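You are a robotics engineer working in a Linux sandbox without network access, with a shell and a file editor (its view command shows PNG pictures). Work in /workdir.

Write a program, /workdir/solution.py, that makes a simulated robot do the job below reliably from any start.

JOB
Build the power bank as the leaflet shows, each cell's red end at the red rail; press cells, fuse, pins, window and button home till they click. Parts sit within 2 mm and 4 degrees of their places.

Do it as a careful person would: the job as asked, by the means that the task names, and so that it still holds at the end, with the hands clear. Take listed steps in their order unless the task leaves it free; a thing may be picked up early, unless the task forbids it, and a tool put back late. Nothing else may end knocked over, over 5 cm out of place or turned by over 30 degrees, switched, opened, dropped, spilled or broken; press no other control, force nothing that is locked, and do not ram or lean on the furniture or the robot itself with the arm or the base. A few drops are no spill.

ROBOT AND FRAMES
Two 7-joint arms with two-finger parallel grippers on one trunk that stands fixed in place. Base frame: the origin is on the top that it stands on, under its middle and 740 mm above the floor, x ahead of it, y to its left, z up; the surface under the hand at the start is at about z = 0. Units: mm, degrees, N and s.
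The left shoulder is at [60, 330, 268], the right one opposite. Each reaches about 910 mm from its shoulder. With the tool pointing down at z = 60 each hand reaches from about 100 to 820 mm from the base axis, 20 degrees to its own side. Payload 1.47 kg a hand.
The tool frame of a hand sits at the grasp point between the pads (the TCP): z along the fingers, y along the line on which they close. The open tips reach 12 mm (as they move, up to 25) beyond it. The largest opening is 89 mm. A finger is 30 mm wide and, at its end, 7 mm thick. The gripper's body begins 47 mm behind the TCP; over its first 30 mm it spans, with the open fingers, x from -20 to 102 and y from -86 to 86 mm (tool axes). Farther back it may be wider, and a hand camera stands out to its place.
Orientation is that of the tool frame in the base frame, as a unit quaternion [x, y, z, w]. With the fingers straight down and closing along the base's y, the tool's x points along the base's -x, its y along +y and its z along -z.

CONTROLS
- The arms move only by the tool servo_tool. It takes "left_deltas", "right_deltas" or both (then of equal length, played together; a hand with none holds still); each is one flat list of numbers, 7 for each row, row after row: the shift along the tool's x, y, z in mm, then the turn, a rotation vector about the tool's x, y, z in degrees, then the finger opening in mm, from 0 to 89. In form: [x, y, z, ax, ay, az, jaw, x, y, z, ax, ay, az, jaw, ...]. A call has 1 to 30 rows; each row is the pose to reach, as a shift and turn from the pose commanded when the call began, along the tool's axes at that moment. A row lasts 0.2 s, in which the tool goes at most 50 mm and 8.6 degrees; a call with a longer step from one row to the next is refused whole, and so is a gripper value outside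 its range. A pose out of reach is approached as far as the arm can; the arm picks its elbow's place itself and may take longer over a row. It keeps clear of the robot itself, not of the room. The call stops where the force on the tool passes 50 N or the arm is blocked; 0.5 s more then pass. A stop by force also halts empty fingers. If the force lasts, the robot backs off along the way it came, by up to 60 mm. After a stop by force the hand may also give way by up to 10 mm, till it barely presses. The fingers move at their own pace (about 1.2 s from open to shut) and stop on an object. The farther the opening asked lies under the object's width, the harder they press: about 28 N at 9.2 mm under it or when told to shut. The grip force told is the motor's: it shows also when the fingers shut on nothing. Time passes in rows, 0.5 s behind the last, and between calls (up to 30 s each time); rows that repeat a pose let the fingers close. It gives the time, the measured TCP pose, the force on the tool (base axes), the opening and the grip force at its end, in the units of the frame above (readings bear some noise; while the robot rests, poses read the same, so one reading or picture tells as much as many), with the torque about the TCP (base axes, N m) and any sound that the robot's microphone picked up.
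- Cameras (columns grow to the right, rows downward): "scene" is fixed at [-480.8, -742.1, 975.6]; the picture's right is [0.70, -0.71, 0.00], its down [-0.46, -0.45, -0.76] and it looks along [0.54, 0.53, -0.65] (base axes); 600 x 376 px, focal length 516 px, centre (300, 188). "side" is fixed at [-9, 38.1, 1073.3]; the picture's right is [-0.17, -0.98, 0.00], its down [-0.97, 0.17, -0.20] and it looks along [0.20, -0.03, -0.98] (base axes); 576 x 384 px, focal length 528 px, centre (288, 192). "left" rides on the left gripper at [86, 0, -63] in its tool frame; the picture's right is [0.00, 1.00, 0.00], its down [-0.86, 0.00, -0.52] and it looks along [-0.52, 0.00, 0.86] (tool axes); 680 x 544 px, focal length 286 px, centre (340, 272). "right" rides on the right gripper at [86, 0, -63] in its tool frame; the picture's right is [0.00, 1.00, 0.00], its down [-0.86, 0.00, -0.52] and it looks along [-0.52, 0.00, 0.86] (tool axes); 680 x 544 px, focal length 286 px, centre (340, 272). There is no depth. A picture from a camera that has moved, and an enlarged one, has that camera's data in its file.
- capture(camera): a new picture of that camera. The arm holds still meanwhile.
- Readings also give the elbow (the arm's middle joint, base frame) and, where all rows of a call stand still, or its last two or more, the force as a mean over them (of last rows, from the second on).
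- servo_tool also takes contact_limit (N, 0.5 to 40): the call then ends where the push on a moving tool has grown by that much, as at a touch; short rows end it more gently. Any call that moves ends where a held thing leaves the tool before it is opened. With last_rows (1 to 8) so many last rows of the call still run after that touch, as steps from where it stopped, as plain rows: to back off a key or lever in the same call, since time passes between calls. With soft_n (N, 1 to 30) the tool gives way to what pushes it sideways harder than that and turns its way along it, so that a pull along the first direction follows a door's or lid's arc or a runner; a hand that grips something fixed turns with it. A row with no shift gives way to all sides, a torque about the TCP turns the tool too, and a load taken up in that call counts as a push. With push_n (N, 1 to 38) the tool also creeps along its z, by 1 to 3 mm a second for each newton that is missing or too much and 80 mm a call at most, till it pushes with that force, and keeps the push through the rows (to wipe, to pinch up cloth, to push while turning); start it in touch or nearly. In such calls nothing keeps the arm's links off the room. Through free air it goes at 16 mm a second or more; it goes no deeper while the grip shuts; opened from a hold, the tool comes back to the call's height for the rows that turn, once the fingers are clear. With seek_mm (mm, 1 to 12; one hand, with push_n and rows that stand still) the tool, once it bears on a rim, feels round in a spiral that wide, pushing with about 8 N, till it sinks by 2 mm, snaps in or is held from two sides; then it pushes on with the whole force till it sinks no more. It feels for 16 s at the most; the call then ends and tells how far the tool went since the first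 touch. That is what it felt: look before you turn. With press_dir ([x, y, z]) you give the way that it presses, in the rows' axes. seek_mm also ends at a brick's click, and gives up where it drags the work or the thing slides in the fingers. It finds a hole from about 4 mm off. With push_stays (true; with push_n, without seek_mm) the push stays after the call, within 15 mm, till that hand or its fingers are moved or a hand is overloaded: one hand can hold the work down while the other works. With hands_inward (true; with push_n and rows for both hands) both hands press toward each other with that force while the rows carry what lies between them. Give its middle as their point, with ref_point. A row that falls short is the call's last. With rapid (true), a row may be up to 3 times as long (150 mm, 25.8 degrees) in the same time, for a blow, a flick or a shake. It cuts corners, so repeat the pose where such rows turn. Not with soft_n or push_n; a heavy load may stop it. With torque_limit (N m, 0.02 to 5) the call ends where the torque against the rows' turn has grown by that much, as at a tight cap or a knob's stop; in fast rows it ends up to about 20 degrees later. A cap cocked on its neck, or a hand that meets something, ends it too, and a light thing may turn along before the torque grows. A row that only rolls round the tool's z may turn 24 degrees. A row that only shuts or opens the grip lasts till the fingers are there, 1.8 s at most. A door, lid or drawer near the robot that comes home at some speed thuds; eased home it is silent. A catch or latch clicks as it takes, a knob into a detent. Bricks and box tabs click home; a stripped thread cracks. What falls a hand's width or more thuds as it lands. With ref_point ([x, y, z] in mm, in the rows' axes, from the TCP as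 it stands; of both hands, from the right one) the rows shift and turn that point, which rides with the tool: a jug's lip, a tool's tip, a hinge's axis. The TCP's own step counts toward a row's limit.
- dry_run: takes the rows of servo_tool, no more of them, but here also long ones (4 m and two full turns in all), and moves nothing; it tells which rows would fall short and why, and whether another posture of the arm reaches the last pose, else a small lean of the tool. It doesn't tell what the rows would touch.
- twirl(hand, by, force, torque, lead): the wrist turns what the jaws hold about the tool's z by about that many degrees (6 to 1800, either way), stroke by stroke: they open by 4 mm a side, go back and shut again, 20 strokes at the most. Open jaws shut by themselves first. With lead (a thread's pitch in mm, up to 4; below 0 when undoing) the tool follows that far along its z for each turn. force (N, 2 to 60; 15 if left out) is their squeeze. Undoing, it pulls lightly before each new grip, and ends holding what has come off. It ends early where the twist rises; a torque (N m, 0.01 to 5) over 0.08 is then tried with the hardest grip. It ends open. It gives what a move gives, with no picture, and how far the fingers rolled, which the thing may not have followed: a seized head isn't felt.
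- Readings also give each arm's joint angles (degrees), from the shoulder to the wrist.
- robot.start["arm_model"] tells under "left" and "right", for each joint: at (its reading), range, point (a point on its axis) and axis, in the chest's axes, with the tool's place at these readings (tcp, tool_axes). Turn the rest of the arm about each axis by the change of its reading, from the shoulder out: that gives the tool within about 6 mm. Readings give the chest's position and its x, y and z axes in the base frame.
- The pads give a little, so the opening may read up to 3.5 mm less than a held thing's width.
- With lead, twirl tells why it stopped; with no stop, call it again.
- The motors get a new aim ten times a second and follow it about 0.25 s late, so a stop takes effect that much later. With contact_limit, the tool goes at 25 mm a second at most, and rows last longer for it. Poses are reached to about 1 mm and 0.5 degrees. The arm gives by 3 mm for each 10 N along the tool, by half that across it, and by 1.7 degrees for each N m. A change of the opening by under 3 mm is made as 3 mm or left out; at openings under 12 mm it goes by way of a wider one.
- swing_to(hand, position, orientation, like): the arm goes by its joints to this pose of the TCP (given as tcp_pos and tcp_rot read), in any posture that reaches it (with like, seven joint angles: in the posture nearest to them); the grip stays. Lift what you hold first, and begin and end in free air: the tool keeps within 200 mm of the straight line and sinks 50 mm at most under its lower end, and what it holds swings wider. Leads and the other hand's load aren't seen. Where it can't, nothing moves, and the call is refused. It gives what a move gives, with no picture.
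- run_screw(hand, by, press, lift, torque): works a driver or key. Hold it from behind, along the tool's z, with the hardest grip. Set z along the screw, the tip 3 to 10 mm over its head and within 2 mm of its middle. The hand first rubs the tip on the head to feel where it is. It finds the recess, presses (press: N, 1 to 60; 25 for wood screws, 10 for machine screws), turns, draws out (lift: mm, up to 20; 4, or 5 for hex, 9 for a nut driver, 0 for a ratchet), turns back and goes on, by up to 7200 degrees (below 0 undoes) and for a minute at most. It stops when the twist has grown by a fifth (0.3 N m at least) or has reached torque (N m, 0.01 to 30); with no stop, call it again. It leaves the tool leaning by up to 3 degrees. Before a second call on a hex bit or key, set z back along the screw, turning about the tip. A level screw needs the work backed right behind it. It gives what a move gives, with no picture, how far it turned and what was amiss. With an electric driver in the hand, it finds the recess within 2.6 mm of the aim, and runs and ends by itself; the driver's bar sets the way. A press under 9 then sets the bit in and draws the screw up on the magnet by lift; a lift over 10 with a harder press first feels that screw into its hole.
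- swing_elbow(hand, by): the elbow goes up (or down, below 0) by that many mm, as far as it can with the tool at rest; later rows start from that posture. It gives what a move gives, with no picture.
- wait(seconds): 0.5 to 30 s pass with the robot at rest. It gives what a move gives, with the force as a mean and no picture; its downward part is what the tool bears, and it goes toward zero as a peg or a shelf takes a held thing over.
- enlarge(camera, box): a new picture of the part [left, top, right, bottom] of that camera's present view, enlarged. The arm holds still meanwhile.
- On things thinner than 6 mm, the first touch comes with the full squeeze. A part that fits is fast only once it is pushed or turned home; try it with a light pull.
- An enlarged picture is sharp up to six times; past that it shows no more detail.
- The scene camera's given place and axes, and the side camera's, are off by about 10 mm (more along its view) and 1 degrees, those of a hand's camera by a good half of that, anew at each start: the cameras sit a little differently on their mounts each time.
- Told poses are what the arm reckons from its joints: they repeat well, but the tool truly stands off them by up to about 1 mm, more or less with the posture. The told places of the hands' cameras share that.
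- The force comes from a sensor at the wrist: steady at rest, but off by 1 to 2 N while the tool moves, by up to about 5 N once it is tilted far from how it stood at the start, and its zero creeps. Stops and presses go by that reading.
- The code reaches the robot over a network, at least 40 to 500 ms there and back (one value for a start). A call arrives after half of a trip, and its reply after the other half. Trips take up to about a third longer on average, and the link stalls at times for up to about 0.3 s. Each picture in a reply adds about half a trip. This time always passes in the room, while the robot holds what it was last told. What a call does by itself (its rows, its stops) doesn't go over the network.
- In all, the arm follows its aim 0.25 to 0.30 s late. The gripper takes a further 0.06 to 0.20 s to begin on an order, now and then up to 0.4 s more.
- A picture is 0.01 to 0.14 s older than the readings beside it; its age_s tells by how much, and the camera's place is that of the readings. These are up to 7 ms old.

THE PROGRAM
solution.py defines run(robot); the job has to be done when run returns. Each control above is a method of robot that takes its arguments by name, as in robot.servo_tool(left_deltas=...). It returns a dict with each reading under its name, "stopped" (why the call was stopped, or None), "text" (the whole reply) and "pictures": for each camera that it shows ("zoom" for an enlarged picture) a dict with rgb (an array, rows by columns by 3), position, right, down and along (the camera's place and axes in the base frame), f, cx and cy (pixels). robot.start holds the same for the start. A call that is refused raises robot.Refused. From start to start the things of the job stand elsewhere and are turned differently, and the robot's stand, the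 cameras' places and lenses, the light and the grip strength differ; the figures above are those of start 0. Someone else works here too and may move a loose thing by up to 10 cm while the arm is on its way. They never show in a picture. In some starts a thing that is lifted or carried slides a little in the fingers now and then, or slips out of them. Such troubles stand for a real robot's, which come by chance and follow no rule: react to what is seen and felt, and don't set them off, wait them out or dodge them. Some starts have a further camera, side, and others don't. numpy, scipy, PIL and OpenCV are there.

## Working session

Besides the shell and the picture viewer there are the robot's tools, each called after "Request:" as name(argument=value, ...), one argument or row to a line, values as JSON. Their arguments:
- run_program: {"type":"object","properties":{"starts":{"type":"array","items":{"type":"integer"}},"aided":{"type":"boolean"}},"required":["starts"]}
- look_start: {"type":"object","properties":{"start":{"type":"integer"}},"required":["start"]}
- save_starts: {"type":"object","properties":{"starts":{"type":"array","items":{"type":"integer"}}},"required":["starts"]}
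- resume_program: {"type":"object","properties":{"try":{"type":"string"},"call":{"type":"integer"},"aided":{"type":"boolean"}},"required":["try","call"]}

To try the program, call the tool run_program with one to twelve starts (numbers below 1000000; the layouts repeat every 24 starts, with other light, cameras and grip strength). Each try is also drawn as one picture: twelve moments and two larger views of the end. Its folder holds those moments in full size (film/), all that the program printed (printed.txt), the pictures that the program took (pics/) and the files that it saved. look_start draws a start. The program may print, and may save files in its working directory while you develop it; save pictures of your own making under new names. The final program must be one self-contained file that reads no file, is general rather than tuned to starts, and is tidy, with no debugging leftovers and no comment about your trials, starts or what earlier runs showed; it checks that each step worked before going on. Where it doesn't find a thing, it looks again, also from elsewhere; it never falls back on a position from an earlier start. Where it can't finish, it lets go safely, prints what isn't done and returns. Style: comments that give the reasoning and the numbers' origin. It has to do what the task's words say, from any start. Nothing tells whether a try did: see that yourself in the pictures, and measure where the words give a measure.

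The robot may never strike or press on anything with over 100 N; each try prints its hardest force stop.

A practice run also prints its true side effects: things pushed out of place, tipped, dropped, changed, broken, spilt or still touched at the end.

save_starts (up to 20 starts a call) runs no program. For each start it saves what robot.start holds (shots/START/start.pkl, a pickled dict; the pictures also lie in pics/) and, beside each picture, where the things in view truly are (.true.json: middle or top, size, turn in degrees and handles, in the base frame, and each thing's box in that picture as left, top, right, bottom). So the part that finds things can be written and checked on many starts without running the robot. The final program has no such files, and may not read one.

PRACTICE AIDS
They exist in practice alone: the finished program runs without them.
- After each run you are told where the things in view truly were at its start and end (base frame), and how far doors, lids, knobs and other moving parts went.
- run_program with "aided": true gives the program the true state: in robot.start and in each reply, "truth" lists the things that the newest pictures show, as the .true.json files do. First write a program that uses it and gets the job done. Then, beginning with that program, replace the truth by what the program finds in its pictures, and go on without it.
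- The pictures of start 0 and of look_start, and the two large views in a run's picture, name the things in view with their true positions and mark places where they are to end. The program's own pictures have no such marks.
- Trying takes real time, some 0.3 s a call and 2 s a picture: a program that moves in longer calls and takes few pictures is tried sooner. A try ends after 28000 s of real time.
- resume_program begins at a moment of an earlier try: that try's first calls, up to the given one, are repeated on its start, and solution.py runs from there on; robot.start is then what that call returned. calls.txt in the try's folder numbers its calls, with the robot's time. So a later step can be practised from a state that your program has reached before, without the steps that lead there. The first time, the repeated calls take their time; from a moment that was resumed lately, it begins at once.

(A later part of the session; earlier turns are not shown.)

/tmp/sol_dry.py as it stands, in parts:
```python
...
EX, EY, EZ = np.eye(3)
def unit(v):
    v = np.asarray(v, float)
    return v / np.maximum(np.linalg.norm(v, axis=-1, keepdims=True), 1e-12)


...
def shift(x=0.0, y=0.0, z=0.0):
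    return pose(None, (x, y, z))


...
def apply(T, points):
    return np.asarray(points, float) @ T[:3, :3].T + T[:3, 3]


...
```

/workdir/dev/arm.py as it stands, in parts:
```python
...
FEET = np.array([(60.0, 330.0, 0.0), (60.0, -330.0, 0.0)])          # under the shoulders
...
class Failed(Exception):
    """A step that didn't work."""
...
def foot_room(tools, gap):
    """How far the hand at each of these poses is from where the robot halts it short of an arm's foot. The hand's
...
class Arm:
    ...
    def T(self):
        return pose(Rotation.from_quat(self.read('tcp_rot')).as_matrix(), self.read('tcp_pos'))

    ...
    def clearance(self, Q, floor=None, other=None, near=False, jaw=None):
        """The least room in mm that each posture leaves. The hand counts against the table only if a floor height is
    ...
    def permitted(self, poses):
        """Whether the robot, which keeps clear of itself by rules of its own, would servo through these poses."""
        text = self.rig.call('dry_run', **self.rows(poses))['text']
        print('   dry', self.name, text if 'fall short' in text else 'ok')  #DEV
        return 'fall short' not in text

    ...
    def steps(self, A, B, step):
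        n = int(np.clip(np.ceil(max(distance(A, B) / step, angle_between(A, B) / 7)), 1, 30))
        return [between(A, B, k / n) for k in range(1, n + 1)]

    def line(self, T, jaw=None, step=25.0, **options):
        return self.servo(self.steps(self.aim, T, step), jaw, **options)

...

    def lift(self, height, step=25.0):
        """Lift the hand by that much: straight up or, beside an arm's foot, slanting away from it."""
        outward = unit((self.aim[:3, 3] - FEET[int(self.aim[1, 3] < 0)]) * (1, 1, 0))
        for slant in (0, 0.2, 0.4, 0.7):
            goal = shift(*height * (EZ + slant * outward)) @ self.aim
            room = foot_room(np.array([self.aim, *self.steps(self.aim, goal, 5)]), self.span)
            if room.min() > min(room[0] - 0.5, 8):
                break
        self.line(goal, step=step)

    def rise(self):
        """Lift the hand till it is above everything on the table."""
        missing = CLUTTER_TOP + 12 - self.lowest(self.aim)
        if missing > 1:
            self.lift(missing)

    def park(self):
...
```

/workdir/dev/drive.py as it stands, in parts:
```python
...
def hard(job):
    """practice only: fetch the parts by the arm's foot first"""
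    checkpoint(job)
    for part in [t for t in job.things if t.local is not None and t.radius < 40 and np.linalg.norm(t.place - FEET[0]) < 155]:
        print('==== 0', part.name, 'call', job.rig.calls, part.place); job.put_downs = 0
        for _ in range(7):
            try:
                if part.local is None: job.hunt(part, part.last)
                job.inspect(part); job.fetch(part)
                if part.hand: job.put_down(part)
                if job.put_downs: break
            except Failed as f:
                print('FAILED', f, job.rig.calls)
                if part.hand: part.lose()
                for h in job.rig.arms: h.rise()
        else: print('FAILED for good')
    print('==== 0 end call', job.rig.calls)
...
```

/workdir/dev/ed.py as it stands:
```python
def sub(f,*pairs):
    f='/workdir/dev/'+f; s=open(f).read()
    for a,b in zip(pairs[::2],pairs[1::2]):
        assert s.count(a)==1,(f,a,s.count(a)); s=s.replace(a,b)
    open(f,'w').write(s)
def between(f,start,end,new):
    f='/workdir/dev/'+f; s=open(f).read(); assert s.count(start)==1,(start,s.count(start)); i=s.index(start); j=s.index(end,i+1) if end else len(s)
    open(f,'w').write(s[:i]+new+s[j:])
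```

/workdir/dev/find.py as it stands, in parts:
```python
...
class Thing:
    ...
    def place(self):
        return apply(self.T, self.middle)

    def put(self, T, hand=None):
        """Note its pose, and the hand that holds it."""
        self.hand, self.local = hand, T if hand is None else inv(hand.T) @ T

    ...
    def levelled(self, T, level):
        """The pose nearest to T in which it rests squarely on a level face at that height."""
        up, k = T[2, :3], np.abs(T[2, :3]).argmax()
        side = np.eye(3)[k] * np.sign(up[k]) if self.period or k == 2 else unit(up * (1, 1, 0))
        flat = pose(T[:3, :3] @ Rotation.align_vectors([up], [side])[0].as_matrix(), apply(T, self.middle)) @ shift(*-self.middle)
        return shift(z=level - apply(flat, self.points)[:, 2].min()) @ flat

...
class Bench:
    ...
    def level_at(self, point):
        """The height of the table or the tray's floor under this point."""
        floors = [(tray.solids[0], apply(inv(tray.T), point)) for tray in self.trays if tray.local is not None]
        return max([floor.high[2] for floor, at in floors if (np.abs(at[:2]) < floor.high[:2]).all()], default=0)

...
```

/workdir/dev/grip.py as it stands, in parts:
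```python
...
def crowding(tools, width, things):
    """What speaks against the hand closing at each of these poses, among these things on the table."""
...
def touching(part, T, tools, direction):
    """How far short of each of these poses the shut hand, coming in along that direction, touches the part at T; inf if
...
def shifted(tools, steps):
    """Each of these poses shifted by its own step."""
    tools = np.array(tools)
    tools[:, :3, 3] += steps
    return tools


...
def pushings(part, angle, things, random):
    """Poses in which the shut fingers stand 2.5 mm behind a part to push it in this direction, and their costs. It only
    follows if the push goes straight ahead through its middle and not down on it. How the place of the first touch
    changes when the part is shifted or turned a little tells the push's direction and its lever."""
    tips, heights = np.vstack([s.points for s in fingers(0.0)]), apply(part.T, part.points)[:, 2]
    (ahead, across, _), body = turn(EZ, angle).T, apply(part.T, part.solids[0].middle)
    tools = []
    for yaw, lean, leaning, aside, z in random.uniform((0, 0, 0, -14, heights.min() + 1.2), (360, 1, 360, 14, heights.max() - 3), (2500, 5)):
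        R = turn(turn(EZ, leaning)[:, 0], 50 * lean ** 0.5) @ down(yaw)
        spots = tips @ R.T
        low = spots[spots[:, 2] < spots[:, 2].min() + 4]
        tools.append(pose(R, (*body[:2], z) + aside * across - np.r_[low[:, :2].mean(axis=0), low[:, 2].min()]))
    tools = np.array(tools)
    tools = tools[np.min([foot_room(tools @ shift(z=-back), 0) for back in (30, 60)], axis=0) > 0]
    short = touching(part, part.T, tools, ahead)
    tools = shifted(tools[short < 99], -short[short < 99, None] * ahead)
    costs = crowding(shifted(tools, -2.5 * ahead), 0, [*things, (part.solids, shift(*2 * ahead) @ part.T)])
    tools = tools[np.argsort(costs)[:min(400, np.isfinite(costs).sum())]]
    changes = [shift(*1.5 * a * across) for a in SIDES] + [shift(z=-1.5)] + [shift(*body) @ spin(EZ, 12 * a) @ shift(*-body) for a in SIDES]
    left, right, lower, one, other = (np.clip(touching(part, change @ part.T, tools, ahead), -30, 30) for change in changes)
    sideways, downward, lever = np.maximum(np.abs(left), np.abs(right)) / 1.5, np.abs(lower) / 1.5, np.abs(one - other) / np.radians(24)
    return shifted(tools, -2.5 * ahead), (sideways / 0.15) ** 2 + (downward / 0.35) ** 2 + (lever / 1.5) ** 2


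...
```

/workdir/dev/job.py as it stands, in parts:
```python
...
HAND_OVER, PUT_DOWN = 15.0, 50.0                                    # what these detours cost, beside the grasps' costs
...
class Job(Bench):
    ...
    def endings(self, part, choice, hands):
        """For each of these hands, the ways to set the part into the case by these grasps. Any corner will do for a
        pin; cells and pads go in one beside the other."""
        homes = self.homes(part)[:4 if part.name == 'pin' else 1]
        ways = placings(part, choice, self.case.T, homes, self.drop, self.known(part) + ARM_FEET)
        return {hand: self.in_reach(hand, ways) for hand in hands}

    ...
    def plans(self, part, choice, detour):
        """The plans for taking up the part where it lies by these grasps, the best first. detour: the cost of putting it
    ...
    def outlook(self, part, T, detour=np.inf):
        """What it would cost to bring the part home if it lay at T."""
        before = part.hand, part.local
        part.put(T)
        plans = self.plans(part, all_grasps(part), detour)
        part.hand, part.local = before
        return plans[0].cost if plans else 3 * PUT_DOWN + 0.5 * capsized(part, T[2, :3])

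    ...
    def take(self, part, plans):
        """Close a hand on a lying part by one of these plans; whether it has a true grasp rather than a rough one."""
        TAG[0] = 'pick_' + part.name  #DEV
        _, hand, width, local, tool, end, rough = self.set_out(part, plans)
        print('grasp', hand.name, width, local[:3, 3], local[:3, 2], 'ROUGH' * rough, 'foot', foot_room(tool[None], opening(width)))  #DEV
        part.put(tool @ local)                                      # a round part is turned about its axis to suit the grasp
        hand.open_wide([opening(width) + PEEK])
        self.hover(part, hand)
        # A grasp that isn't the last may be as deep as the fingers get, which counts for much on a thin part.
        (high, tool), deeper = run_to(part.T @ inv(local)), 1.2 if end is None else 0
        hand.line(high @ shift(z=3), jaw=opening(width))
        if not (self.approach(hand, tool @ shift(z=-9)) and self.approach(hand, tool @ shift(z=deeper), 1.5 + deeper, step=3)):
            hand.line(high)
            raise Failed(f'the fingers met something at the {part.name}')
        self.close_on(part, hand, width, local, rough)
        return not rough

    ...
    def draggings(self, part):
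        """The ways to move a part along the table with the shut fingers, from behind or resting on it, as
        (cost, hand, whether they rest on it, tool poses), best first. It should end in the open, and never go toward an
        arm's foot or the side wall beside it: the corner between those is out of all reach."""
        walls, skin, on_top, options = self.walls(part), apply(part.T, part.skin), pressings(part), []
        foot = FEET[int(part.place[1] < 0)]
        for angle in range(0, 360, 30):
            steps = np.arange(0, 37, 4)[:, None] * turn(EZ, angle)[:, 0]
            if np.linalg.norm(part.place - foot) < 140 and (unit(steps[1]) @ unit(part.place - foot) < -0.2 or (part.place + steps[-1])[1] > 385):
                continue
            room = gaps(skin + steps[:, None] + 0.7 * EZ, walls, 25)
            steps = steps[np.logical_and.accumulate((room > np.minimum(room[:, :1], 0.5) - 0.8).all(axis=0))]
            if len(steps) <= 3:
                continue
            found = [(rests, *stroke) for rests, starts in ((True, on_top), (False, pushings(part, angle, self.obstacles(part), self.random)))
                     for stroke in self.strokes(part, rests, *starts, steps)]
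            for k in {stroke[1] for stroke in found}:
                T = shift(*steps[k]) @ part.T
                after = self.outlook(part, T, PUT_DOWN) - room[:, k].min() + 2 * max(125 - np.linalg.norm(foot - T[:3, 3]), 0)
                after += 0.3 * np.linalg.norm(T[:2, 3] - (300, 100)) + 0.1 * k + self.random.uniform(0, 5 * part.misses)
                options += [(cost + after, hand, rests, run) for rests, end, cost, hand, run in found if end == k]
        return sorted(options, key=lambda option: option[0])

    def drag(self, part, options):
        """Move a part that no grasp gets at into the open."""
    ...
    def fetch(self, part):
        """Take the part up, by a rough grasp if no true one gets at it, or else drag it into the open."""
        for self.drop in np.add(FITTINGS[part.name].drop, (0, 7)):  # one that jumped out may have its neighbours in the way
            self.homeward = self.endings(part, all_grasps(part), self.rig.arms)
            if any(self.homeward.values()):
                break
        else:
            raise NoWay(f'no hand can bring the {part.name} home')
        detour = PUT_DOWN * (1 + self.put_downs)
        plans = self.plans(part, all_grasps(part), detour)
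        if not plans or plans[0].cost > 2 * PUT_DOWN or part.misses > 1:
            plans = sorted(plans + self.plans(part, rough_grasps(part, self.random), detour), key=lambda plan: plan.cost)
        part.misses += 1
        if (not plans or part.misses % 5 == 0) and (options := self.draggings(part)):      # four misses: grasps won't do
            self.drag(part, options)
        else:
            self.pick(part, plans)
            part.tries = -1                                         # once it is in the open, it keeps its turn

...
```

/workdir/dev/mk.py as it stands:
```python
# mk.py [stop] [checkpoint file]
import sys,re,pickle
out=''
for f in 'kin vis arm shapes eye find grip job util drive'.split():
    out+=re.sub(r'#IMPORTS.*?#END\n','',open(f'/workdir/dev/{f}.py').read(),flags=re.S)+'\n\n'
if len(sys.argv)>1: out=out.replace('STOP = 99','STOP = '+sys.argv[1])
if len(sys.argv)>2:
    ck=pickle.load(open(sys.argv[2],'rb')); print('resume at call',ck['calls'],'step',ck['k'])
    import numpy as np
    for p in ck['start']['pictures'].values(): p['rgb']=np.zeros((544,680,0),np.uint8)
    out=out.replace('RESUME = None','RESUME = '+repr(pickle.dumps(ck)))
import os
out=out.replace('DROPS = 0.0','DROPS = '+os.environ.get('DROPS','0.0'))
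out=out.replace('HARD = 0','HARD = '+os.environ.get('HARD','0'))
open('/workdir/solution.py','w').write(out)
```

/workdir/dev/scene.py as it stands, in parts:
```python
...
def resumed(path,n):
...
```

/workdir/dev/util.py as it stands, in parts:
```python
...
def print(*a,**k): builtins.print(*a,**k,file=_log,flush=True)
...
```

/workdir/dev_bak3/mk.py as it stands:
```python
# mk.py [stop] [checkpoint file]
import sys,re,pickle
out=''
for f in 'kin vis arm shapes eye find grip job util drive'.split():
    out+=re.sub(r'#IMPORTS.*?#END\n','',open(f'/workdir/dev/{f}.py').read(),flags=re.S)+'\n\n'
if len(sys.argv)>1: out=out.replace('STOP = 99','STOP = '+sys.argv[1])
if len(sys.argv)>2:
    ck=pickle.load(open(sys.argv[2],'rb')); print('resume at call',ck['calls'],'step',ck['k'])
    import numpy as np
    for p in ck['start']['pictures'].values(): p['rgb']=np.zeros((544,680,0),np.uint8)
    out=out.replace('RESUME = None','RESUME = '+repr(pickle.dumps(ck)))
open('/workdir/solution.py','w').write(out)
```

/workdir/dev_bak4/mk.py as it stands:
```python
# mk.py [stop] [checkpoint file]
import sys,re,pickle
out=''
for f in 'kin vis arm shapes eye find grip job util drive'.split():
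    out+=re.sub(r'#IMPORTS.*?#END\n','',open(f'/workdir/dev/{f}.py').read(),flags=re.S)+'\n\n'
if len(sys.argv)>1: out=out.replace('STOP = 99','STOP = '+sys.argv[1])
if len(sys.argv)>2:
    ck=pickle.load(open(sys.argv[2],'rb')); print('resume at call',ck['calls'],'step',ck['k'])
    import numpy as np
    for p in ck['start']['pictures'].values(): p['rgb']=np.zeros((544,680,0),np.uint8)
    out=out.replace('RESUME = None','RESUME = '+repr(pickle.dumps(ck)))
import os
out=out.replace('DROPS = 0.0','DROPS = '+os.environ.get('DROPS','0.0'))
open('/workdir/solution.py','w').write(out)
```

View /tmp/a.png

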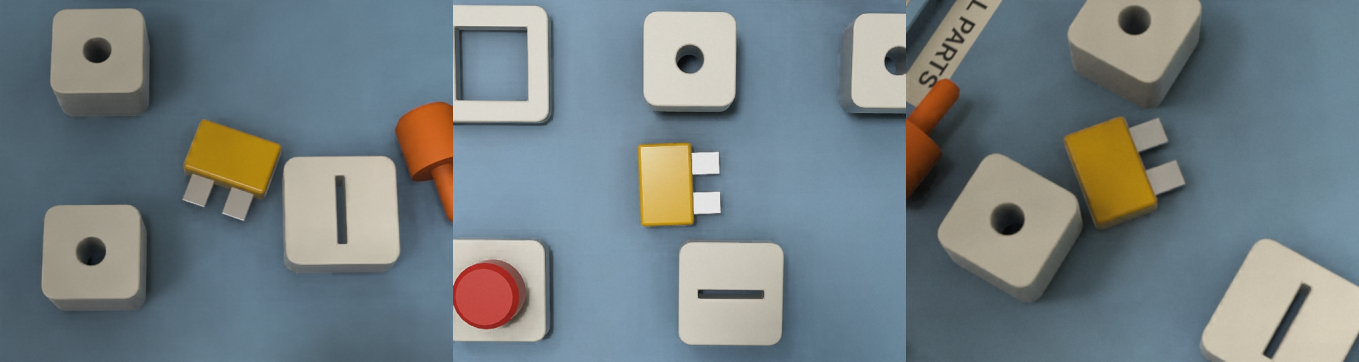

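```bash
cd /workdir/dev; cat > /tmp/e.py <<'EOF'
from ed import *
between('arm.py','    def lift(self, height, step=25.0):','    def rise(self):','''    def lift(self, height, step=25.0):
        """Lift the hand by that much: straight up or, where the robot halts it beside an arm's foot, on a slant."""
        outward, top = unit((self.aim[:3, 3] - FEET[int(self.aim[1, 3] < 0)]) * (1, 1, 0)), self.aim[2, 3] + height
        back = self.aim[:3, 2] * (1, 1, 0) / min(self.aim[2, 2], -0.6)                     # along its own axis
        ways = [EZ + aside for aside in (0, 0.2 * outward, back, 0.4 * outward, 0.7 * outward, back + 0.5 * outward, 1.5 * outward)]
        for way, choosy in [(way, choosy) for choosy in (True, False) for way in ways]:
            goal = shift(*(top - self.aim[2, 3]) * way) @ self.aim
            room = foot_room(np.array([self.aim, *self.steps(self.aim, goal, 5)]), self.span)
            if choosy and (room.min() < min(room[0] - 0.5, 8) or self.clearance(self.q)[0] < 20 and not self.permitted([goal])):
                continue
            self.line(goal, step=step)
            if self.T[2, 3] > top - 3:
                return
        raise Failed(f'the {self.name} hand cannot be lifted')

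''')
sub('grip.py','''    short = touching(part, part.T, tools, ahead)
    tools = shifted(tools[short < 99], -short[short < 99, None] * ahead)
    costs = crowding(shifted(tools, -2.5 * ahead), 0, [*things, (part.solids, shift(*2 * ahead) @ part.T)])
''','''    short = np.concatenate([touching(part, part.T, some, ahead) for some in np.array_split(tools, 12)])
    tools, things = shifted(tools[short < 99], -short[short < 99, None] * ahead), [*things, (part.solids, shift(*2 * ahead) @ part.T)]
    costs = np.concatenate([crowding(shifted(some, -2.5 * ahead), 0, things) for some in np.array_split(tools, 12)])
''')
sub('job.py','''                after = self.outlook(part, T, PUT_DOWN) - room[:, k].min() + 2 * max(125 - np.linalg.norm(foot - T[:3, 3]), 0)
                after += 0.3 * np.linalg.norm(T[:2, 3] - (300, 100)) + 0.1 * k + self.random.uniform(0, 5 * part.misses)
''','''                after = self.outlook(part, T, PUT_DOWN) + 25 - room[:, k].min() + 2 * max(125 - np.linalg.norm(foot - T[:3, 3]), 0)
                after += 0.1 * k - 0.3 * steps[k] @ unit((300, 100, 0) - part.place) + self.random.uniform(0, 5 * part.misses)
''','''        part.misses += 1
        if (not plans or part.misses % 5 == 0) and (options := self.draggings(part)):      # four misses: grasps won't do
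            self.drag(part, options)
''','''        part.misses += 1
        best = plans[0].cost if plans and part.misses % 4 else np.inf                      # after three misses grasps won't do
        if best > detour + 80 and (options := self.draggings(part)) and options[0][0] < best:
            self.drag(part, options)
''')
sub('drive.py',"np.linalg.norm(t.place - FEET[0]) < 155]","(np.linalg.norm(t.place - FEET[0]) < 130 or t.name == 'fuse' and t.place[1] > 70)]")
EOF
PYTHONPATH=. python3 /tmp/e.py; cat > /tmp/t4.py <<'EOF'
import sys,time,glob; sys.path.insert(0,'/workdir/dev')
from scene import *
for run,k,n,name in (('039_start61',2,13,'fuse'),('039_start43',2,19,'fuse'),('039_start28',2,4,'fuse'),('039_start40',0,16,'board')):
    if str(n) not in sys.argv: continue
    g,s=resumed(f'/workdir/runs/{run}/ck{k}.pkl',n); p=next(t for t in s.things if t.name==name)
    p.put(p.levelled(p.T,s.level_at(p.place)))
    print(run,p.place,p.T[:3,2].round(2)); s.drop=3
    s.homeward=s.endings(p,g['all_grasps'](p),s.rig.arms); t=time.time()
    pl=s.plans(p,g['all_grasps'](p),50); print('true',[round(x.cost) for x in pl[:4]])
    pl=s.plans(p,g['rough_grasps'](p,s.random),50); print('rough',[(round(x.cost),x.width) for x in pl[:4]])
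    for c,h,rests,run in s.draggings(p)[:8]:
        print('  ',round(c),h.name,rests,run[1][:3,3],'z',run[1][:3,2].round(2).tolist(),'y',run[1][:3,1].round(2).tolist(),'move',(run[2]-run[1])[:3,3], 'tip-part',apply(run[1],(0,0,24))-p.place, 'foot',g['foot_room'](np.array(run),0))
    print(round(time.time()-t))
import resource; print(resource.getrusage(0).ru_maxrss//1000)
EOF
cd /workdir; python3 dev/mk.py; export OMP_NUM_THREADS=1 OPENBLAS_NUM_THREADS=1; (timeout 500 python3 /tmp/t4.py 13 19 > /tmp/o1.txt 2>&1 &) ; timeout 500 python3 /tmp/t4.py 4 16; sleep 25; cat /tmp/o1.txt
```

```text
039_start28 [197.17 161.57   6.6 ] [-0.64 -0.77 -0.  ]
true []
rough []
   190 right False [178.82 166.07  33.58] z [-0.55, -0.01, -0.84] y [-0.04, 1.0, 0.02] move [15.  0.  0.] tip-part [-31.52   4.31   6.91] foot [120.83  93.13 103.98]
   193 left False [178.82 166.07  33.58] z [-0.55, -0.01, -0.84] y [-0.04, 1.0, 0.02] move [15.  0.  0.] tip-part [-31.52   4.31   6.91] foot [120.83  93.13 103.98]
   228 right False [174.05 165.04  33.75] z [0.65, -0.01, -0.76] y [0.13, 0.99, 0.1] move [12.99 -7.5   0.  ] tip-part [-7.48  3.26  8.94] foot [51.61 60.23 72.9 ]
   343 right False [178.83 156.97  33.92] z [0.5, 0.08, -0.86] y [-0.02, 1.0, 0.08] move [12.99  7.5   0.  ] tip-part [-6.25 -2.75  6.67] foot [74.09 73.82 73.56]
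12
039_start40 [165.34 326.24   7.55] [-0. -0.  1.]
true []
rough [(144, np.float64(28.0)), (146, np.float64(26.0)), (149, np.float64(28.0)), (154, np.float64(28.0))]
   136 left False [177.43 302.54  35.51] z [-0.63, -0.12, -0.77] y [-0.77, 0.22, 0.6] move [19.5  33.77  0.  ] tip-part [ -3.08 -26.47   9.57] foot [53.65 16.83 33.13]
   141 right False [172.13 308.5   37.17] z [-0.61, 0.03, -0.79] y [-0.19, -0.98, 0.11] move [19.5  33.77  0.  ] tip-part [ -7.93 -16.99  10.68] foot [45.54 10.16 27.96]
   143 left False [177.65 303.19  35.95] z [-0.69, -0.09, -0.72] y [-0.66, 0.49, 0.57] move [13.5  23.38  0.  ] tip-part [ -4.25 -25.17  11.15] foot [58.63 15.94 26.66]
   149 right False [172.13 308.5   37.17] z [-0.61, 0.03, -0.79] y [-0.19, -0.98, 0.11] move [13.5  23.38  0.  ] tip-part [ -7.93 -16.99  10.68] foot [45.54 10.16 22.05]
   153 left False [175.11 302.38  37.74] z [-0.73, 0.16, -0.66] y [0.04, 0.98, 0.2] move [ 0. 15.  0.] tip-part [ -7.73 -19.91  14.24] foot [61.61 12.04 10.18]
   153 right False [175.11 302.38  37.74] z [-0.73, 0.16, -0.66] y [0.04, 0.98, 0.2] move [ 0. 15.  0.] tip-part [ -7.73 -19.91  14.24] foot [61.61 12.04 10.18]
   154 left False [177.65 303.19  35.95] z [-0.69, -0.09, -0.72] y [-0.66, 0.49, 0.57] move [ 7.5  12.99  0.  ] tip-part [ -4.25 -25.17  11.15] foot [58.63 15.94 21.12]
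   162 right False [172.13 308.5   37.17] z [-0.61, 0.03, -0.79] y [-0.19, -0.98, 0.11] move [ 7.5  12.99  0.  ] tip-part [ -7.93 -16.99  10.68] foot [45.54 10.16 16.28]
11
146
```

```bash
sleep 10; cat /tmp/o1.txt; cd /workdir; cat dev/top.py; grep -n "^def \|^class \|    def " dev/vis.py
```

```text
039_start61 [214.06 160.18   6.6 ] [ 0.35  0.94 -0.  ]
true []
rough []
   101 right True [215.16 163.16  33.41] z [0.0, 0.0, -1.0] y [-0.87, 0.5, 0.0] move [18.   31.18  0.  ] tip-part [1.1  2.98 2.81] foot [108.11  97.2   84.6 ]
   111 right True [220.66 172.69  33.41] z [0.0, 0.0, -1.0] y [-0.87, 0.5, 0.0] move [12.   20.78  0.  ] tip-part [ 6.6  12.51  2.81] foot [104.13  92.62  84.86]
   120 right True [215.16 163.16  33.41] z [0.0, 0.0, -1.0] y [-0.87, 0.5, 0.0] move [ 6.   10.39  0.  ] tip-part [1.1  2.98 2.81] foot [108.11  97.2   92.23]
   129 right True [215.16 163.16  33.41] z [0.0, 0.0, -1.0] y [-0.87, 0.5, 0.0] move [ 0. 36.  0.] tip-part [1.1  2.98 2.81] foot [108.11  97.2   68.69]
   134 right True [215.16 163.16  33.41] z [0.0, 0.0, -1.0] y [-0.87, 0.5, 0.0] move [ 0. 24.  0.] tip-part [1.1  2.98 2.81] foot [108.11  97.2   77.83]
   137 right False [200.79 152.2   34.33] z [0.46, 0.33, -0.82] y [-0.06, 0.94, 0.34] move [19.5  33.77  0.  ] tip-part [-2.22 -0.12  7.93] foot [116.64 101.97  77.58]
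   141 left False [221.48 143.28  33.21] z [-0.66, -0.13, -0.74] y [-0.04, 0.99, -0.14] move [ 0. 39.  0.] tip-part [ -8.33 -20.     8.77] foot [163.99 137.49 109.04]
   142 right False [221.48 143.28  33.21] z [-0.66, -0.13, -0.74] y [-0.04, 0.99, -0.14] move [ 0. 39.  0.] tip-part [ -8.33 -20.     8.77] foot [163.99 137.49 109.04]
28
039_start43 [213.54 137.69   6.6 ] [ 0.05 -1.    0.  ]
true []
rough []
   126 right True [213.71 134.52  33.41] z [0.0, 0.0, -1.0] y [0.87, 0.5, 0.0] move [  6.   -10.39   0.  ] tip-part [ 0.16 -3.17  2.81] foot [75.46 68.95 80.54]
   136 left True [213.71 134.52  33.41] z [0.0, 0.0, -1.0] y [-0.87, -0.5, 0.0] move [  6.   -10.39   0.  ] tip-part [ 0.16 -3.17  2.81] foot [125.66 122.7  134.26]
   137 right True [213.71 134.52  33.41] z [0.0, 0.0, -1.0] y [0.87, 0.5, 0.0] move [  0. -12.   0.] tip-part [ 0.16 -3.17  2.81] foot [75.46 68.95 78.66]
   146 right True [213.71 123.52  33.41] z [0.0, 0.0, -1.0] y [1.0, -0.0, 0.0] move [ -6.   -10.39   0.  ] tip-part [  0.16 -14.17   2.81] foot [104.48  95.38  98.19]
   148 left True [213.71 123.52  33.41] z [0.0, 0.0, -1.0] y [1.0, -0.0, 0.0] move [  0. -12.   0.] tip-part [  0.16 -14.17   2.81] foot [104.48  95.38 103.43]
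   150 right True [213.71 145.52  33.41] z [0.0, 0.0, -1.0] y [1.0, -0.0, 0.0] move [  0. -24.   0.] tip-part [0.16 7.83 2.81] foot [91.26 81.96 96.69]
   156 left True [213.71 123.52  33.41] z [0.0, 0.0, -1.0] y [1.0, -0.0, 0.0] move [ -6.   -10.39   0.  ] tip-part [  0.16 -14.17   2.81] foot [104.48  95.38  98.19]
   159 left True [213.71 123.52  33.41] z [0.0, 0.0, -1.0] y [1.0, -0.0, 0.0] move [  0. -24.   0.] tip-part [  0.16 -14.17   2.81] foot [104.48  95.38 111.91]
24
202
import cv2
from scene import *
def top(g,s,mid,half=110,z=4):
    im=np.full((2*half*z,2*half*z,3),230,np.uint8); rng=np.random.default_rng(0)
    px=lambda p:np.round(np.c_[(mid[1]-p[:,1]+half)*z,(mid[0]-p[:,0]+half)*z]).astype(np.int32)
    items=[(apply(T,x.points),x.colour) for solids,T in s.obstacles(None) for x in solids]
    col={'red':(0,0,220),'orange':(0,130,255),'yellow':(0,220,220),'green':(0,160,0),'pcb':(0,90,0),'white':(255,255,255),'black':(20,20,20),'edge':(170,140,110),None:(200,180,160)}
    for p,c in sorted(items,key=lambda i:i[0][:,2].max()):
        h=cv2.convexHull(px(p)); cv2.fillConvexPoly(im,h,col.get(c,(130,130,130))); cv2.polylines(im,[h],True,(0,0,0),1)
    return im
if __name__=='__main__':
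    ims=[]
    for a in sys.argv[1:]:
        n,x,y=map(int,a.split(',')); g,s=scene(n); ims.append(top(g,s,(x,y),80,3))
    cv2.imwrite('/tmp/a.png',np.hstack(ims))
7:class Solid:
11:    def __init__(self, points, colour=None, weight=1.0, longest=np.inf):
24:    def outline(self, eye, spacing):
38:    def placed(self, T, weight=1.0):
41:    def entry(self, eye, rays):
49:def gaps(points, things, most):
67:def box(x, y, z, colour=None, bevel=0.0, corner=0.0, weight=1.0, longest=np.inf):
79:def rod(radius, z, colour=None, bevels=(0, 0), at=(0, 0), weight=1.0):
87:def band(value, low, high, soft):
100:class Picture:
103:    def __init__(self, shot, camera, screens=()):
112:    def like(self, colour):
125:    def eye(self):
128:    def project(self, points):
132:    def rays(self, pixels):
136:    def on_level(self, pixels, z):
140:    def inside(self, pixels, margin=0.0):
143:    def scale(self, point):
148:def sample(image, pixels):
154:def depth_to(things, eye, rays):
167:def visible_outline(pic, solids, T, spacing, screens=()):
193:def find_edges(pic, pixels, normals, reach, inner=None):
218:def moved(T, change):
223:def edge_rows(pic, world, normals, origin):
231:def edge_terms(pic, solids, T, reach, screens=()):
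245:def stiffness(shifts, turns, axes=np.eye(3)):
251:def offset_of(T, start):
258:def solve_edges(terms, prior, drift, slack, tolerance):
277:def fit(solids, T, pics, prior, reaches=(3, 2, 1.2, 0.8, 0.8), screens=(), middle=None):
293:def lattice(radius, step, heights=(0,)):
299:def agreement(pics, solids, T, shifts=np.zeros((1, 3)), blur=1.0, screens=()):
323:def match(solids, poses, pics, shifts, blur=1.0, screens=()):
332:def uncovered(pic, things, margin=2.5):
348:def from_above(pic, image, z):
356:def patches(pics, colour, z, known=(), thin=1):
```

```bash
cd /workdir; sed -i 's/for _ in range(7):/for _ in range(9):/' dev/drive.py; HARD=1 python3 dev/mk.py
```

```text
(no output)
```

Request:
run_program(
  starts=[61,43,28,40,48,54],
)

```text
start 61: the program ran to its end; ended at 471 s after 220 calls; force stops 0; side effects: none; picture: runs/040_start61/film.png
truly, at the start (base frame, mm): power bank case middle [213.0, -70.0, 13.0], turned -90.0 degrees; socket board middle [312.0, 279.0, 12.0], turned 71.0 degrees; torch module middle [182.0, 375.0, 8.0], turned 78.0 degrees; cell pad middle [229.0, -308.0, 14.0], turned -88.0 degrees; cell pad middle [184.0, -310.0, 14.0], turned -88.0 degrees; power bank lid middle [311.0, -305.0, 18.0], turned -88.0 degrees; flat fuse middle [214.0, 160.0, 7.0], turned 160.0 degrees; round cell middle [385.0, 359.0, 9.0], turned -14.0 degrees; round cell middle [313.0, 239.0, 14.0], turned 90.0 degrees; round cell middle [313.0, 203.0, 14.0], turned -90.0 degrees; round cell middle [313.0, 167.0, 14.0], turned -90.0 degrees; round cell middle [313.0, 131.0, 14.0], turned 90.0 degrees; round cell middle [313.0, 95.0, 14.0], turned -90.0 degrees; corner pin middle [130.0, 257.0, 7.0], turned -148.0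 degrees; corner pin middle [285.0, 341.0, 7.0], turned -63.0 degrees; corner pin middle [224.0, 313.0, 10.0], turned 57.0 degrees
truly, at the end (base frame, mm): power bank case middle [213.0, -70.0, 13.0], turned -90.0 degrees; socket board middle [312.0, 279.0, 12.0], turned 71.0 degrees; torch module middle [359.0, 11.0, 8.0], turned -120.0 degrees; cell pad middle [229.0, -308.0, 14.0], turned -88.0 degrees; cell pad middle [184.0, -310.0, 14.0], turned -88.0 degrees; power bank lid middle [311.0, -305.0, 18.0], turned -88.0 degrees; flat fuse middle [288.0, 31.0, 3.0], turned 90.0 degrees; round cell middle [313.0, 239.0, 14.0], turned 90.0 degrees; round cell middle [313.0, 203.0, 14.0], turned -90.0 degrees; round cell middle [313.0, 167.0, 14.0], turned -90.0 degrees; round cell middle [313.0, 131.0, 14.0], turned 90.0 degrees; round cell middle [313.0, 95.0, 14.0], turned -90.0 degrees; corner pin middle [321.0, -71.0, 7.0], turned -150.0 degrees; corner pin middle [285.0, 341.0, 7.0], turned -63.0 degrees; corner pin middle [224.0, 313.0, 10.0], turned 53.0 degrees; corner pin middle [265.0, 161.0, 11.0], turned 16.0 degrees

start 43: the program ran to its end; ended at 250 s after 134 calls; force stops 0; side effects: none; picture: runs/040_start43/film.png
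truly, at the start (base frame, mm): power bank case middle [213.0, -70.0, 13.0], turned -90.0 degrees; socket board middle [219.0, 223.0, 12.0], turned 80.0 degrees; torch module middle [164.0, 373.0, 8.0], turned -36.0 degrees; cell pad middle [228.0, -312.0, 14.0], turned -90.0 degrees; cell pad middle [183.0, -312.0, 14.0], turned -90.0 degrees; power bank lid middle [310.0, -312.0, 18.0], turned -90.0 degrees; flat fuse middle [213.0, 138.0, 7.0], turned 3.0 degrees; round cell middle [313.0, 275.0, 14.0], turned -90.0 degrees; round cell middle [313.0, 239.0, 14.0], turned 90.0 degrees; round cell middle [313.0, 203.0, 14.0], turned -90.0 degrees; round cell middle [313.0, 167.0, 14.0], turned -90.0 degrees; round cell middle [313.0, 131.0, 14.0], turned 90.0 degrees; round cell middle [353.0, 12.0, 9.0], turned -99.0 degrees; corner pin middle [283.0, 302.0, 11.0], turned -112.0 degrees; corner pin middle [159.0, 177.0, 11.0], turned -19.0 degrees; corner pin middle [140.0, 248.0, 10.0], turned -164.0 degrees
truly, at the end (base frame, mm): power bank case middle [213.0, -70.0, 13.0], turned -90.0 degrees; socket board middle [219.0, 223.0, 12.0], turned 80.0 degrees; torch module middle [244.0, 362.0, 8.0], turned -36.0 degrees; cell pad middle [228.0, -312.0, 14.0], turned -90.0 degrees; cell pad middle [183.0, -312.0, 14.0], turned -90.0 degrees; power bank lid middle [310.0, -312.0, 18.0], turned -90.0 degrees; flat fuse middle [213.0, 138.0, 7.0], turned 3.0 degrees; round cell middle [313.0, 275.0, 14.0], turned -90.0 degrees; round cell middle [313.0, 239.0, 14.0], turned 90.0 degrees; round cell middle [313.0, 203.0, 14.0], turned -90.0 degrees; round cell middle [313.0, 167.0, 14.0], turned -90.0 degrees; round cell middle [313.0, 131.0, 14.0], turned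 90.0 degrees; round cell middle [353.0, 12.0, 9.0], turned -99.0 degrees; corner pin middle [283.0, 302.0, 11.0], turned -112.0 degrees; corner pin middle [161.0, 176.0, 11.0], turned -26.0 degrees; corner pin middle [293.0, -4.0, 7.0], turned -152.0 degrees
 File "solution.py", line 42, in apply
    return np.asarray(points, float) @ T[:3, :3].T + T[:3, 3]
                                       ~^^^^^^^^
TypeError: 'NoneType' object is not subscriptable

start 28: the program ran to its end; ended at 324 s after 147 calls; force stops 0; side effects: none; picture: runs/040_start28/film.png
truly, at the start (base frame, mm): power bank case middle [200.0, -73.0, 13.0], turned -91.0 degrees; socket board middle [385.0, 387.0, 8.0], turned -53.0 degrees; torch module middle [238.0, 210.0, 12.0], turned -90.0 degrees; cell pad middle [228.0, -312.0, 14.0], turned -90.0 degrees; cell pad middle [183.0, -312.0, 14.0], turned -90.0 degrees; power bank lid middle [310.0, -312.0, 18.0], turned -90.0 degrees; flat fuse middle [197.0, 162.0, 7.0], turned -39.0 degrees; round cell middle [252.0, 407.0, 9.0], turned 126.0 degrees; round cell middle [313.0, 239.0, 14.0], turned 90.0 degrees; round cell middle [313.0, 203.0, 14.0], turned -90.0 degrees; round cell middle [313.0, 167.0, 14.0], turned -90.0 degrees; round cell middle [313.0, 131.0, 14.0], turned 90.0 degrees; round cell middle [313.0, 95.0, 14.0], turned -90.0 degrees; corner pin middle [137.0, 194.0, 9.0], turned 155.0 degrees; corner pin middle [195.0, 293.0, 11.0], turned -106.0 degrees; corner pin middle [336.0, 343.0, 7.0], turned 158.0 degrees
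truly, at the end (base frame, mm): power bank case middle [200.0, -73.0, 13.0], turned -91.0 degrees; socket board middle [385.0, 387.0, 8.0], turned -53.0 degrees; torch module middle [238.0, 210.0, 12.0], turned -90.0 degrees; cell pad middle [228.0, -312.0, 14.0], turned -90.0 degrees; cell pad middle [183.0, -312.0, 14.0], turned -90.0 degrees; power bank lid middle [310.0, -312.0, 18.0], turned -90.0 degrees; flat fuse middle [361.0, 10.0, 3.0], turned -150.0 degrees; round cell middle [252.0, 407.0, 9.0], turned 126.0 degrees; round cell middle [313.0, 239.0, 14.0], turned 90.0 degrees; round cell middle [313.0, 203.0, 14.0], turned -90.0 degrees; round cell middle [313.0, 167.0, 14.0], turned -90.0 degrees; round cell middle [313.0, 131.0, 14.0], turned 90.0 degrees; round cell middle [313.0, 95.0, 14.0], turned -90.0 degrees; corner pin middle [137.0, 194.0, 9.0], turned 155.0 degrees; corner pin middle [195.0, 293.0, 11.0], turned -106.0 degrees; corner pin middle [336.0, 343.0, 7.0], turned 158.0 degrees

start 40: the program ran to its end; ended at 493 s after 246 calls; force stops 0; side effects: none; picture: runs/040_start40/film.png
truly, at the start (base frame, mm): power bank case middle [221.0, -75.0, 13.0], turned -89.0 degrees; socket board middle [164.0, 326.0, 8.0], turned -91.0 degrees; torch module middle [153.0, 378.0, 8.0], turned -79.0 degrees; cell pad middle [228.0, -312.0, 14.0], turned -90.0 degrees; cell pad middle [183.0, -312.0, 14.0], turned -90.0 degrees; power bank lid middle [310.0, -312.0, 18.0], turned -90.0 degrees; flat fuse middle [145.0, 42.0, 3.0], turned 70.0 degrees; round cell middle [318.0, 395.0, 9.0], turned 65.0 degrees; round cell middle [313.0, 239.0, 14.0], turned 90.0 degrees; round cell middle [313.0, 203.0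, 14.0], turned -90.0 degrees; round cell middle [313.0, 167.0, 14.0], turned -90.0 degrees; round cell middle [313.0, 131.0, 14.0], turned 90.0 degrees; round cell middle [313.0, 95.0, 14.0], turned -90.0 degrees; corner pin middle [377.0, 254.0, 10.0], turned -4.0 degrees; corner pin middle [384.0, 327.0, 7.0], turned 59.0 degrees; corner pin middle [204.0, 261.0, 11.0], turned 121.0 degrees
truly, at the end (base frame, mm): power bank case middle [221.0, -75.0, 13.0], turned -89.0 degrees; socket board middle [331.0, -71.0, 8.0], turned -150.0 degrees; torch module middle [319.0, -1.0, 8.0], turned -30.0 degrees; cell pad middle [228.0, -312.0, 14.0], turned -90.0 degrees; cell pad middle [183.0, -312.0, 14.0], turned -90.0 degrees; power bank lid middle [310.0, -312.0, 18.0], turned -90.0 degrees; flat fuse middle [145.0, 42.0, 3.0], turned 70.0 degrees; round cell middle [318.0, 395.0, 9.0], turned 65.0 degrees; round cell middle [313.0, 239.0, 14.0], turned 90.0 degrees; round cell middle [313.0, 203.0, 14.0], turned -90.0 degrees; round cell middle [313.0, 167.0, 14.0], turned -90.0 degrees; round cell middle [313.0, 131.0, 14.0], turned 90.0 degrees; round cell middle [313.0, 95.0, 14.0], turned -90.0 degrees; corner pin middle [377.0, 254.0, 10.0], turned -4.0 degrees; corner pin middle [384.0, 327.0, 7.0], turned 59.0 degrees; corner pin middle [204.0, 261.0, 11.0], turned 121.0 degrees

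start 48: the program ran to its end; ended at 318 s after 138 calls; force stops 0; side effects: none; picture: runs/040_start48/film.png
truly, at the start (base frame, mm): power bank case middle [176.0, -70.0, 13.0], turned 54.0 degrees; socket board middle [267.0, 369.0, 8.0], turned -138.0 degrees; torch module middle [204.0, 199.0, 12.0], turned 125.0 degrees; cell pad middle [224.0, -310.0, 14.0], turned -90.0 degrees; cell pad middle [179.0, -310.0, 14.0], turned -90.0 degrees; power bank lid middle [306.0, -310.0, 18.0], turned -90.0 degrees; flat fuse middle [271.0, 44.0, 3.0], turned 157.0 degrees; round cell middle [222.0, 279.0, 13.0], turned -128.0 degrees; round cell middle [313.0, 239.0, 14.0], turned 90.0 degrees; round cell middle [313.0, 203.0, 14.0], turned -90.0 degrees; round cell middle [313.0, 167.0, 14.0], turned -90.0 degrees; round cell middle [387.0, 154.0, 9.0], turned -1.0 degrees; round cell middle [313.0, 95.0, 14.0], turned -90.0 degrees; corner pin middle [372.0, 375.0, 7.0], turned 74.0 degrees; corner pin middle [140.0, 374.0, 7.0], turned -119.0 degrees; corner pin middle [136.0, 198.0, 7.0], turned 167.0 degrees
truly, at the end (base frame, mm): power bank case middle [176.0, -70.0, 13.0], turned 54.0 degrees; socket board middle [267.0, 369.0, 8.0], turned -138.0 degrees; torch module middle [204.0, 199.0, 12.0], turned 125.0 degrees; cell pad middle [224.0, -310.0, 14.0], turned -90.0 degrees; cell pad middle [179.0, -310.0, 14.0], turned -90.0 degrees; power bank lid middle [306.0, -310.0, 18.0], turned -90.0 degrees; flat fuse middle [271.0, 44.0, 3.0], turned 157.0 degrees; round cell middle [222.0, 279.0, 13.0], turned -128.0 degrees; round cell middle [313.0, 239.0, 14.0], turned 90.0 degrees; round cell middle [313.0, 203.0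, 14.0], turned -90.0 degrees; round cell middle [313.0, 167.0, 14.0], turned -90.0 degrees; round cell middle [387.0, 154.0, 9.0], turned -1.0 degrees; round cell middle [313.0, 95.0, 14.0], turned -90.0 degrees; corner pin middle [361.0, 9.0, 7.0], turned 121.0 degrees; corner pin middle [136.0, 198.0, 7.0], turned 167.0 degrees; corner pin middle [235.0, 92.0, 16.0], turned -79.0 degrees

start 54: the program ran to its end; ended at 350 s after 149 calls; force stops 0; side effects: none; picture: runs/040_start54/film.png
truly, at the start (base frame, mm): power bank case middle [179.0, -65.0, 13.0], turned 91.0 degrees; socket board middle [234.0, 407.0, 8.0], turned -142.0 degrees; torch module middle [384.0, 318.0, 9.0], turned -103.0 degrees; cell pad middle [228.0, -312.0, 14.0], turned -90.0 degrees; cell pad middle [183.0, -312.0, 14.0], turned -90.0 degrees; power bank lid middle [310.0, -312.0, 18.0], turned -90.0 degrees; flat fuse middle [266.0, 157.0, 7.0], turned -73.0 degrees; round cell middle [313.0, 275.0, 14.0], turned -90.0 degrees; round cell middle [308.0, 381.0, 9.0], turned -38.0 degrees; round cell middle [313.0, 203.0, 14.0], turned -90.0 degrees; round cell middle [313.0, 167.0, 14.0], turned -90.0 degrees; round cell middle [401.0, 144.0, 9.0], turned -171.0 degrees; round cell middle [313.0, 95.0, 14.0], turned -90.0 degrees; corner pin middle [142.0, 379.0, 7.0], turned 118.0 degrees; corner pin middle [203.0, 204.0, 11.0], turned 20.0 degrees; corner pin middle [160.0, 229.0, 11.0], turned -42.0 degrees
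truly, at the end (base frame, mm): power bank case middle [179.0, -65.0, 13.0], turned 91.0 degrees; socket board middle [234.0, 407.0, 8.0], turned -142.0 degrees; torch module middle [384.0, 317.0, 9.0], turned -103.0 degrees; cell pad middle [228.0, -312.0, 14.0], turned -90.0 degrees; cell pad middle [183.0, -312.0, 14.0], turned -90.0 degrees; power bank lid middle [310.0, -312.0, 18.0], turned -90.0 degrees; flat fuse middle [360.0, -40.0, 3.0], turned 1.0 degrees; round cell middle [313.0, 275.0, 14.0], turned -90.0 degrees; round cell middle [308.0, 381.0, 9.0], turned -38.0 degrees; round cell middle [313.0, 203.0, 14.0], turned -90.0 degrees; round cell middle [313.0, 167.0, 14.0], turned -90.0 degrees; round cell middle [401.0, 144.0, 9.0], turned -171.0 degrees; round cell middle [313.0, 95.0, 14.0], turned -90.0 degrees; corner pin middle [301.0, -70.0, 7.0], turned 30.0 degrees; corner pin middle [203.0, 204.0, 11.0], turned 20.0 degrees; corner pin middle [160.0, 229.0, 11.0], turned -42.0 degrees
```

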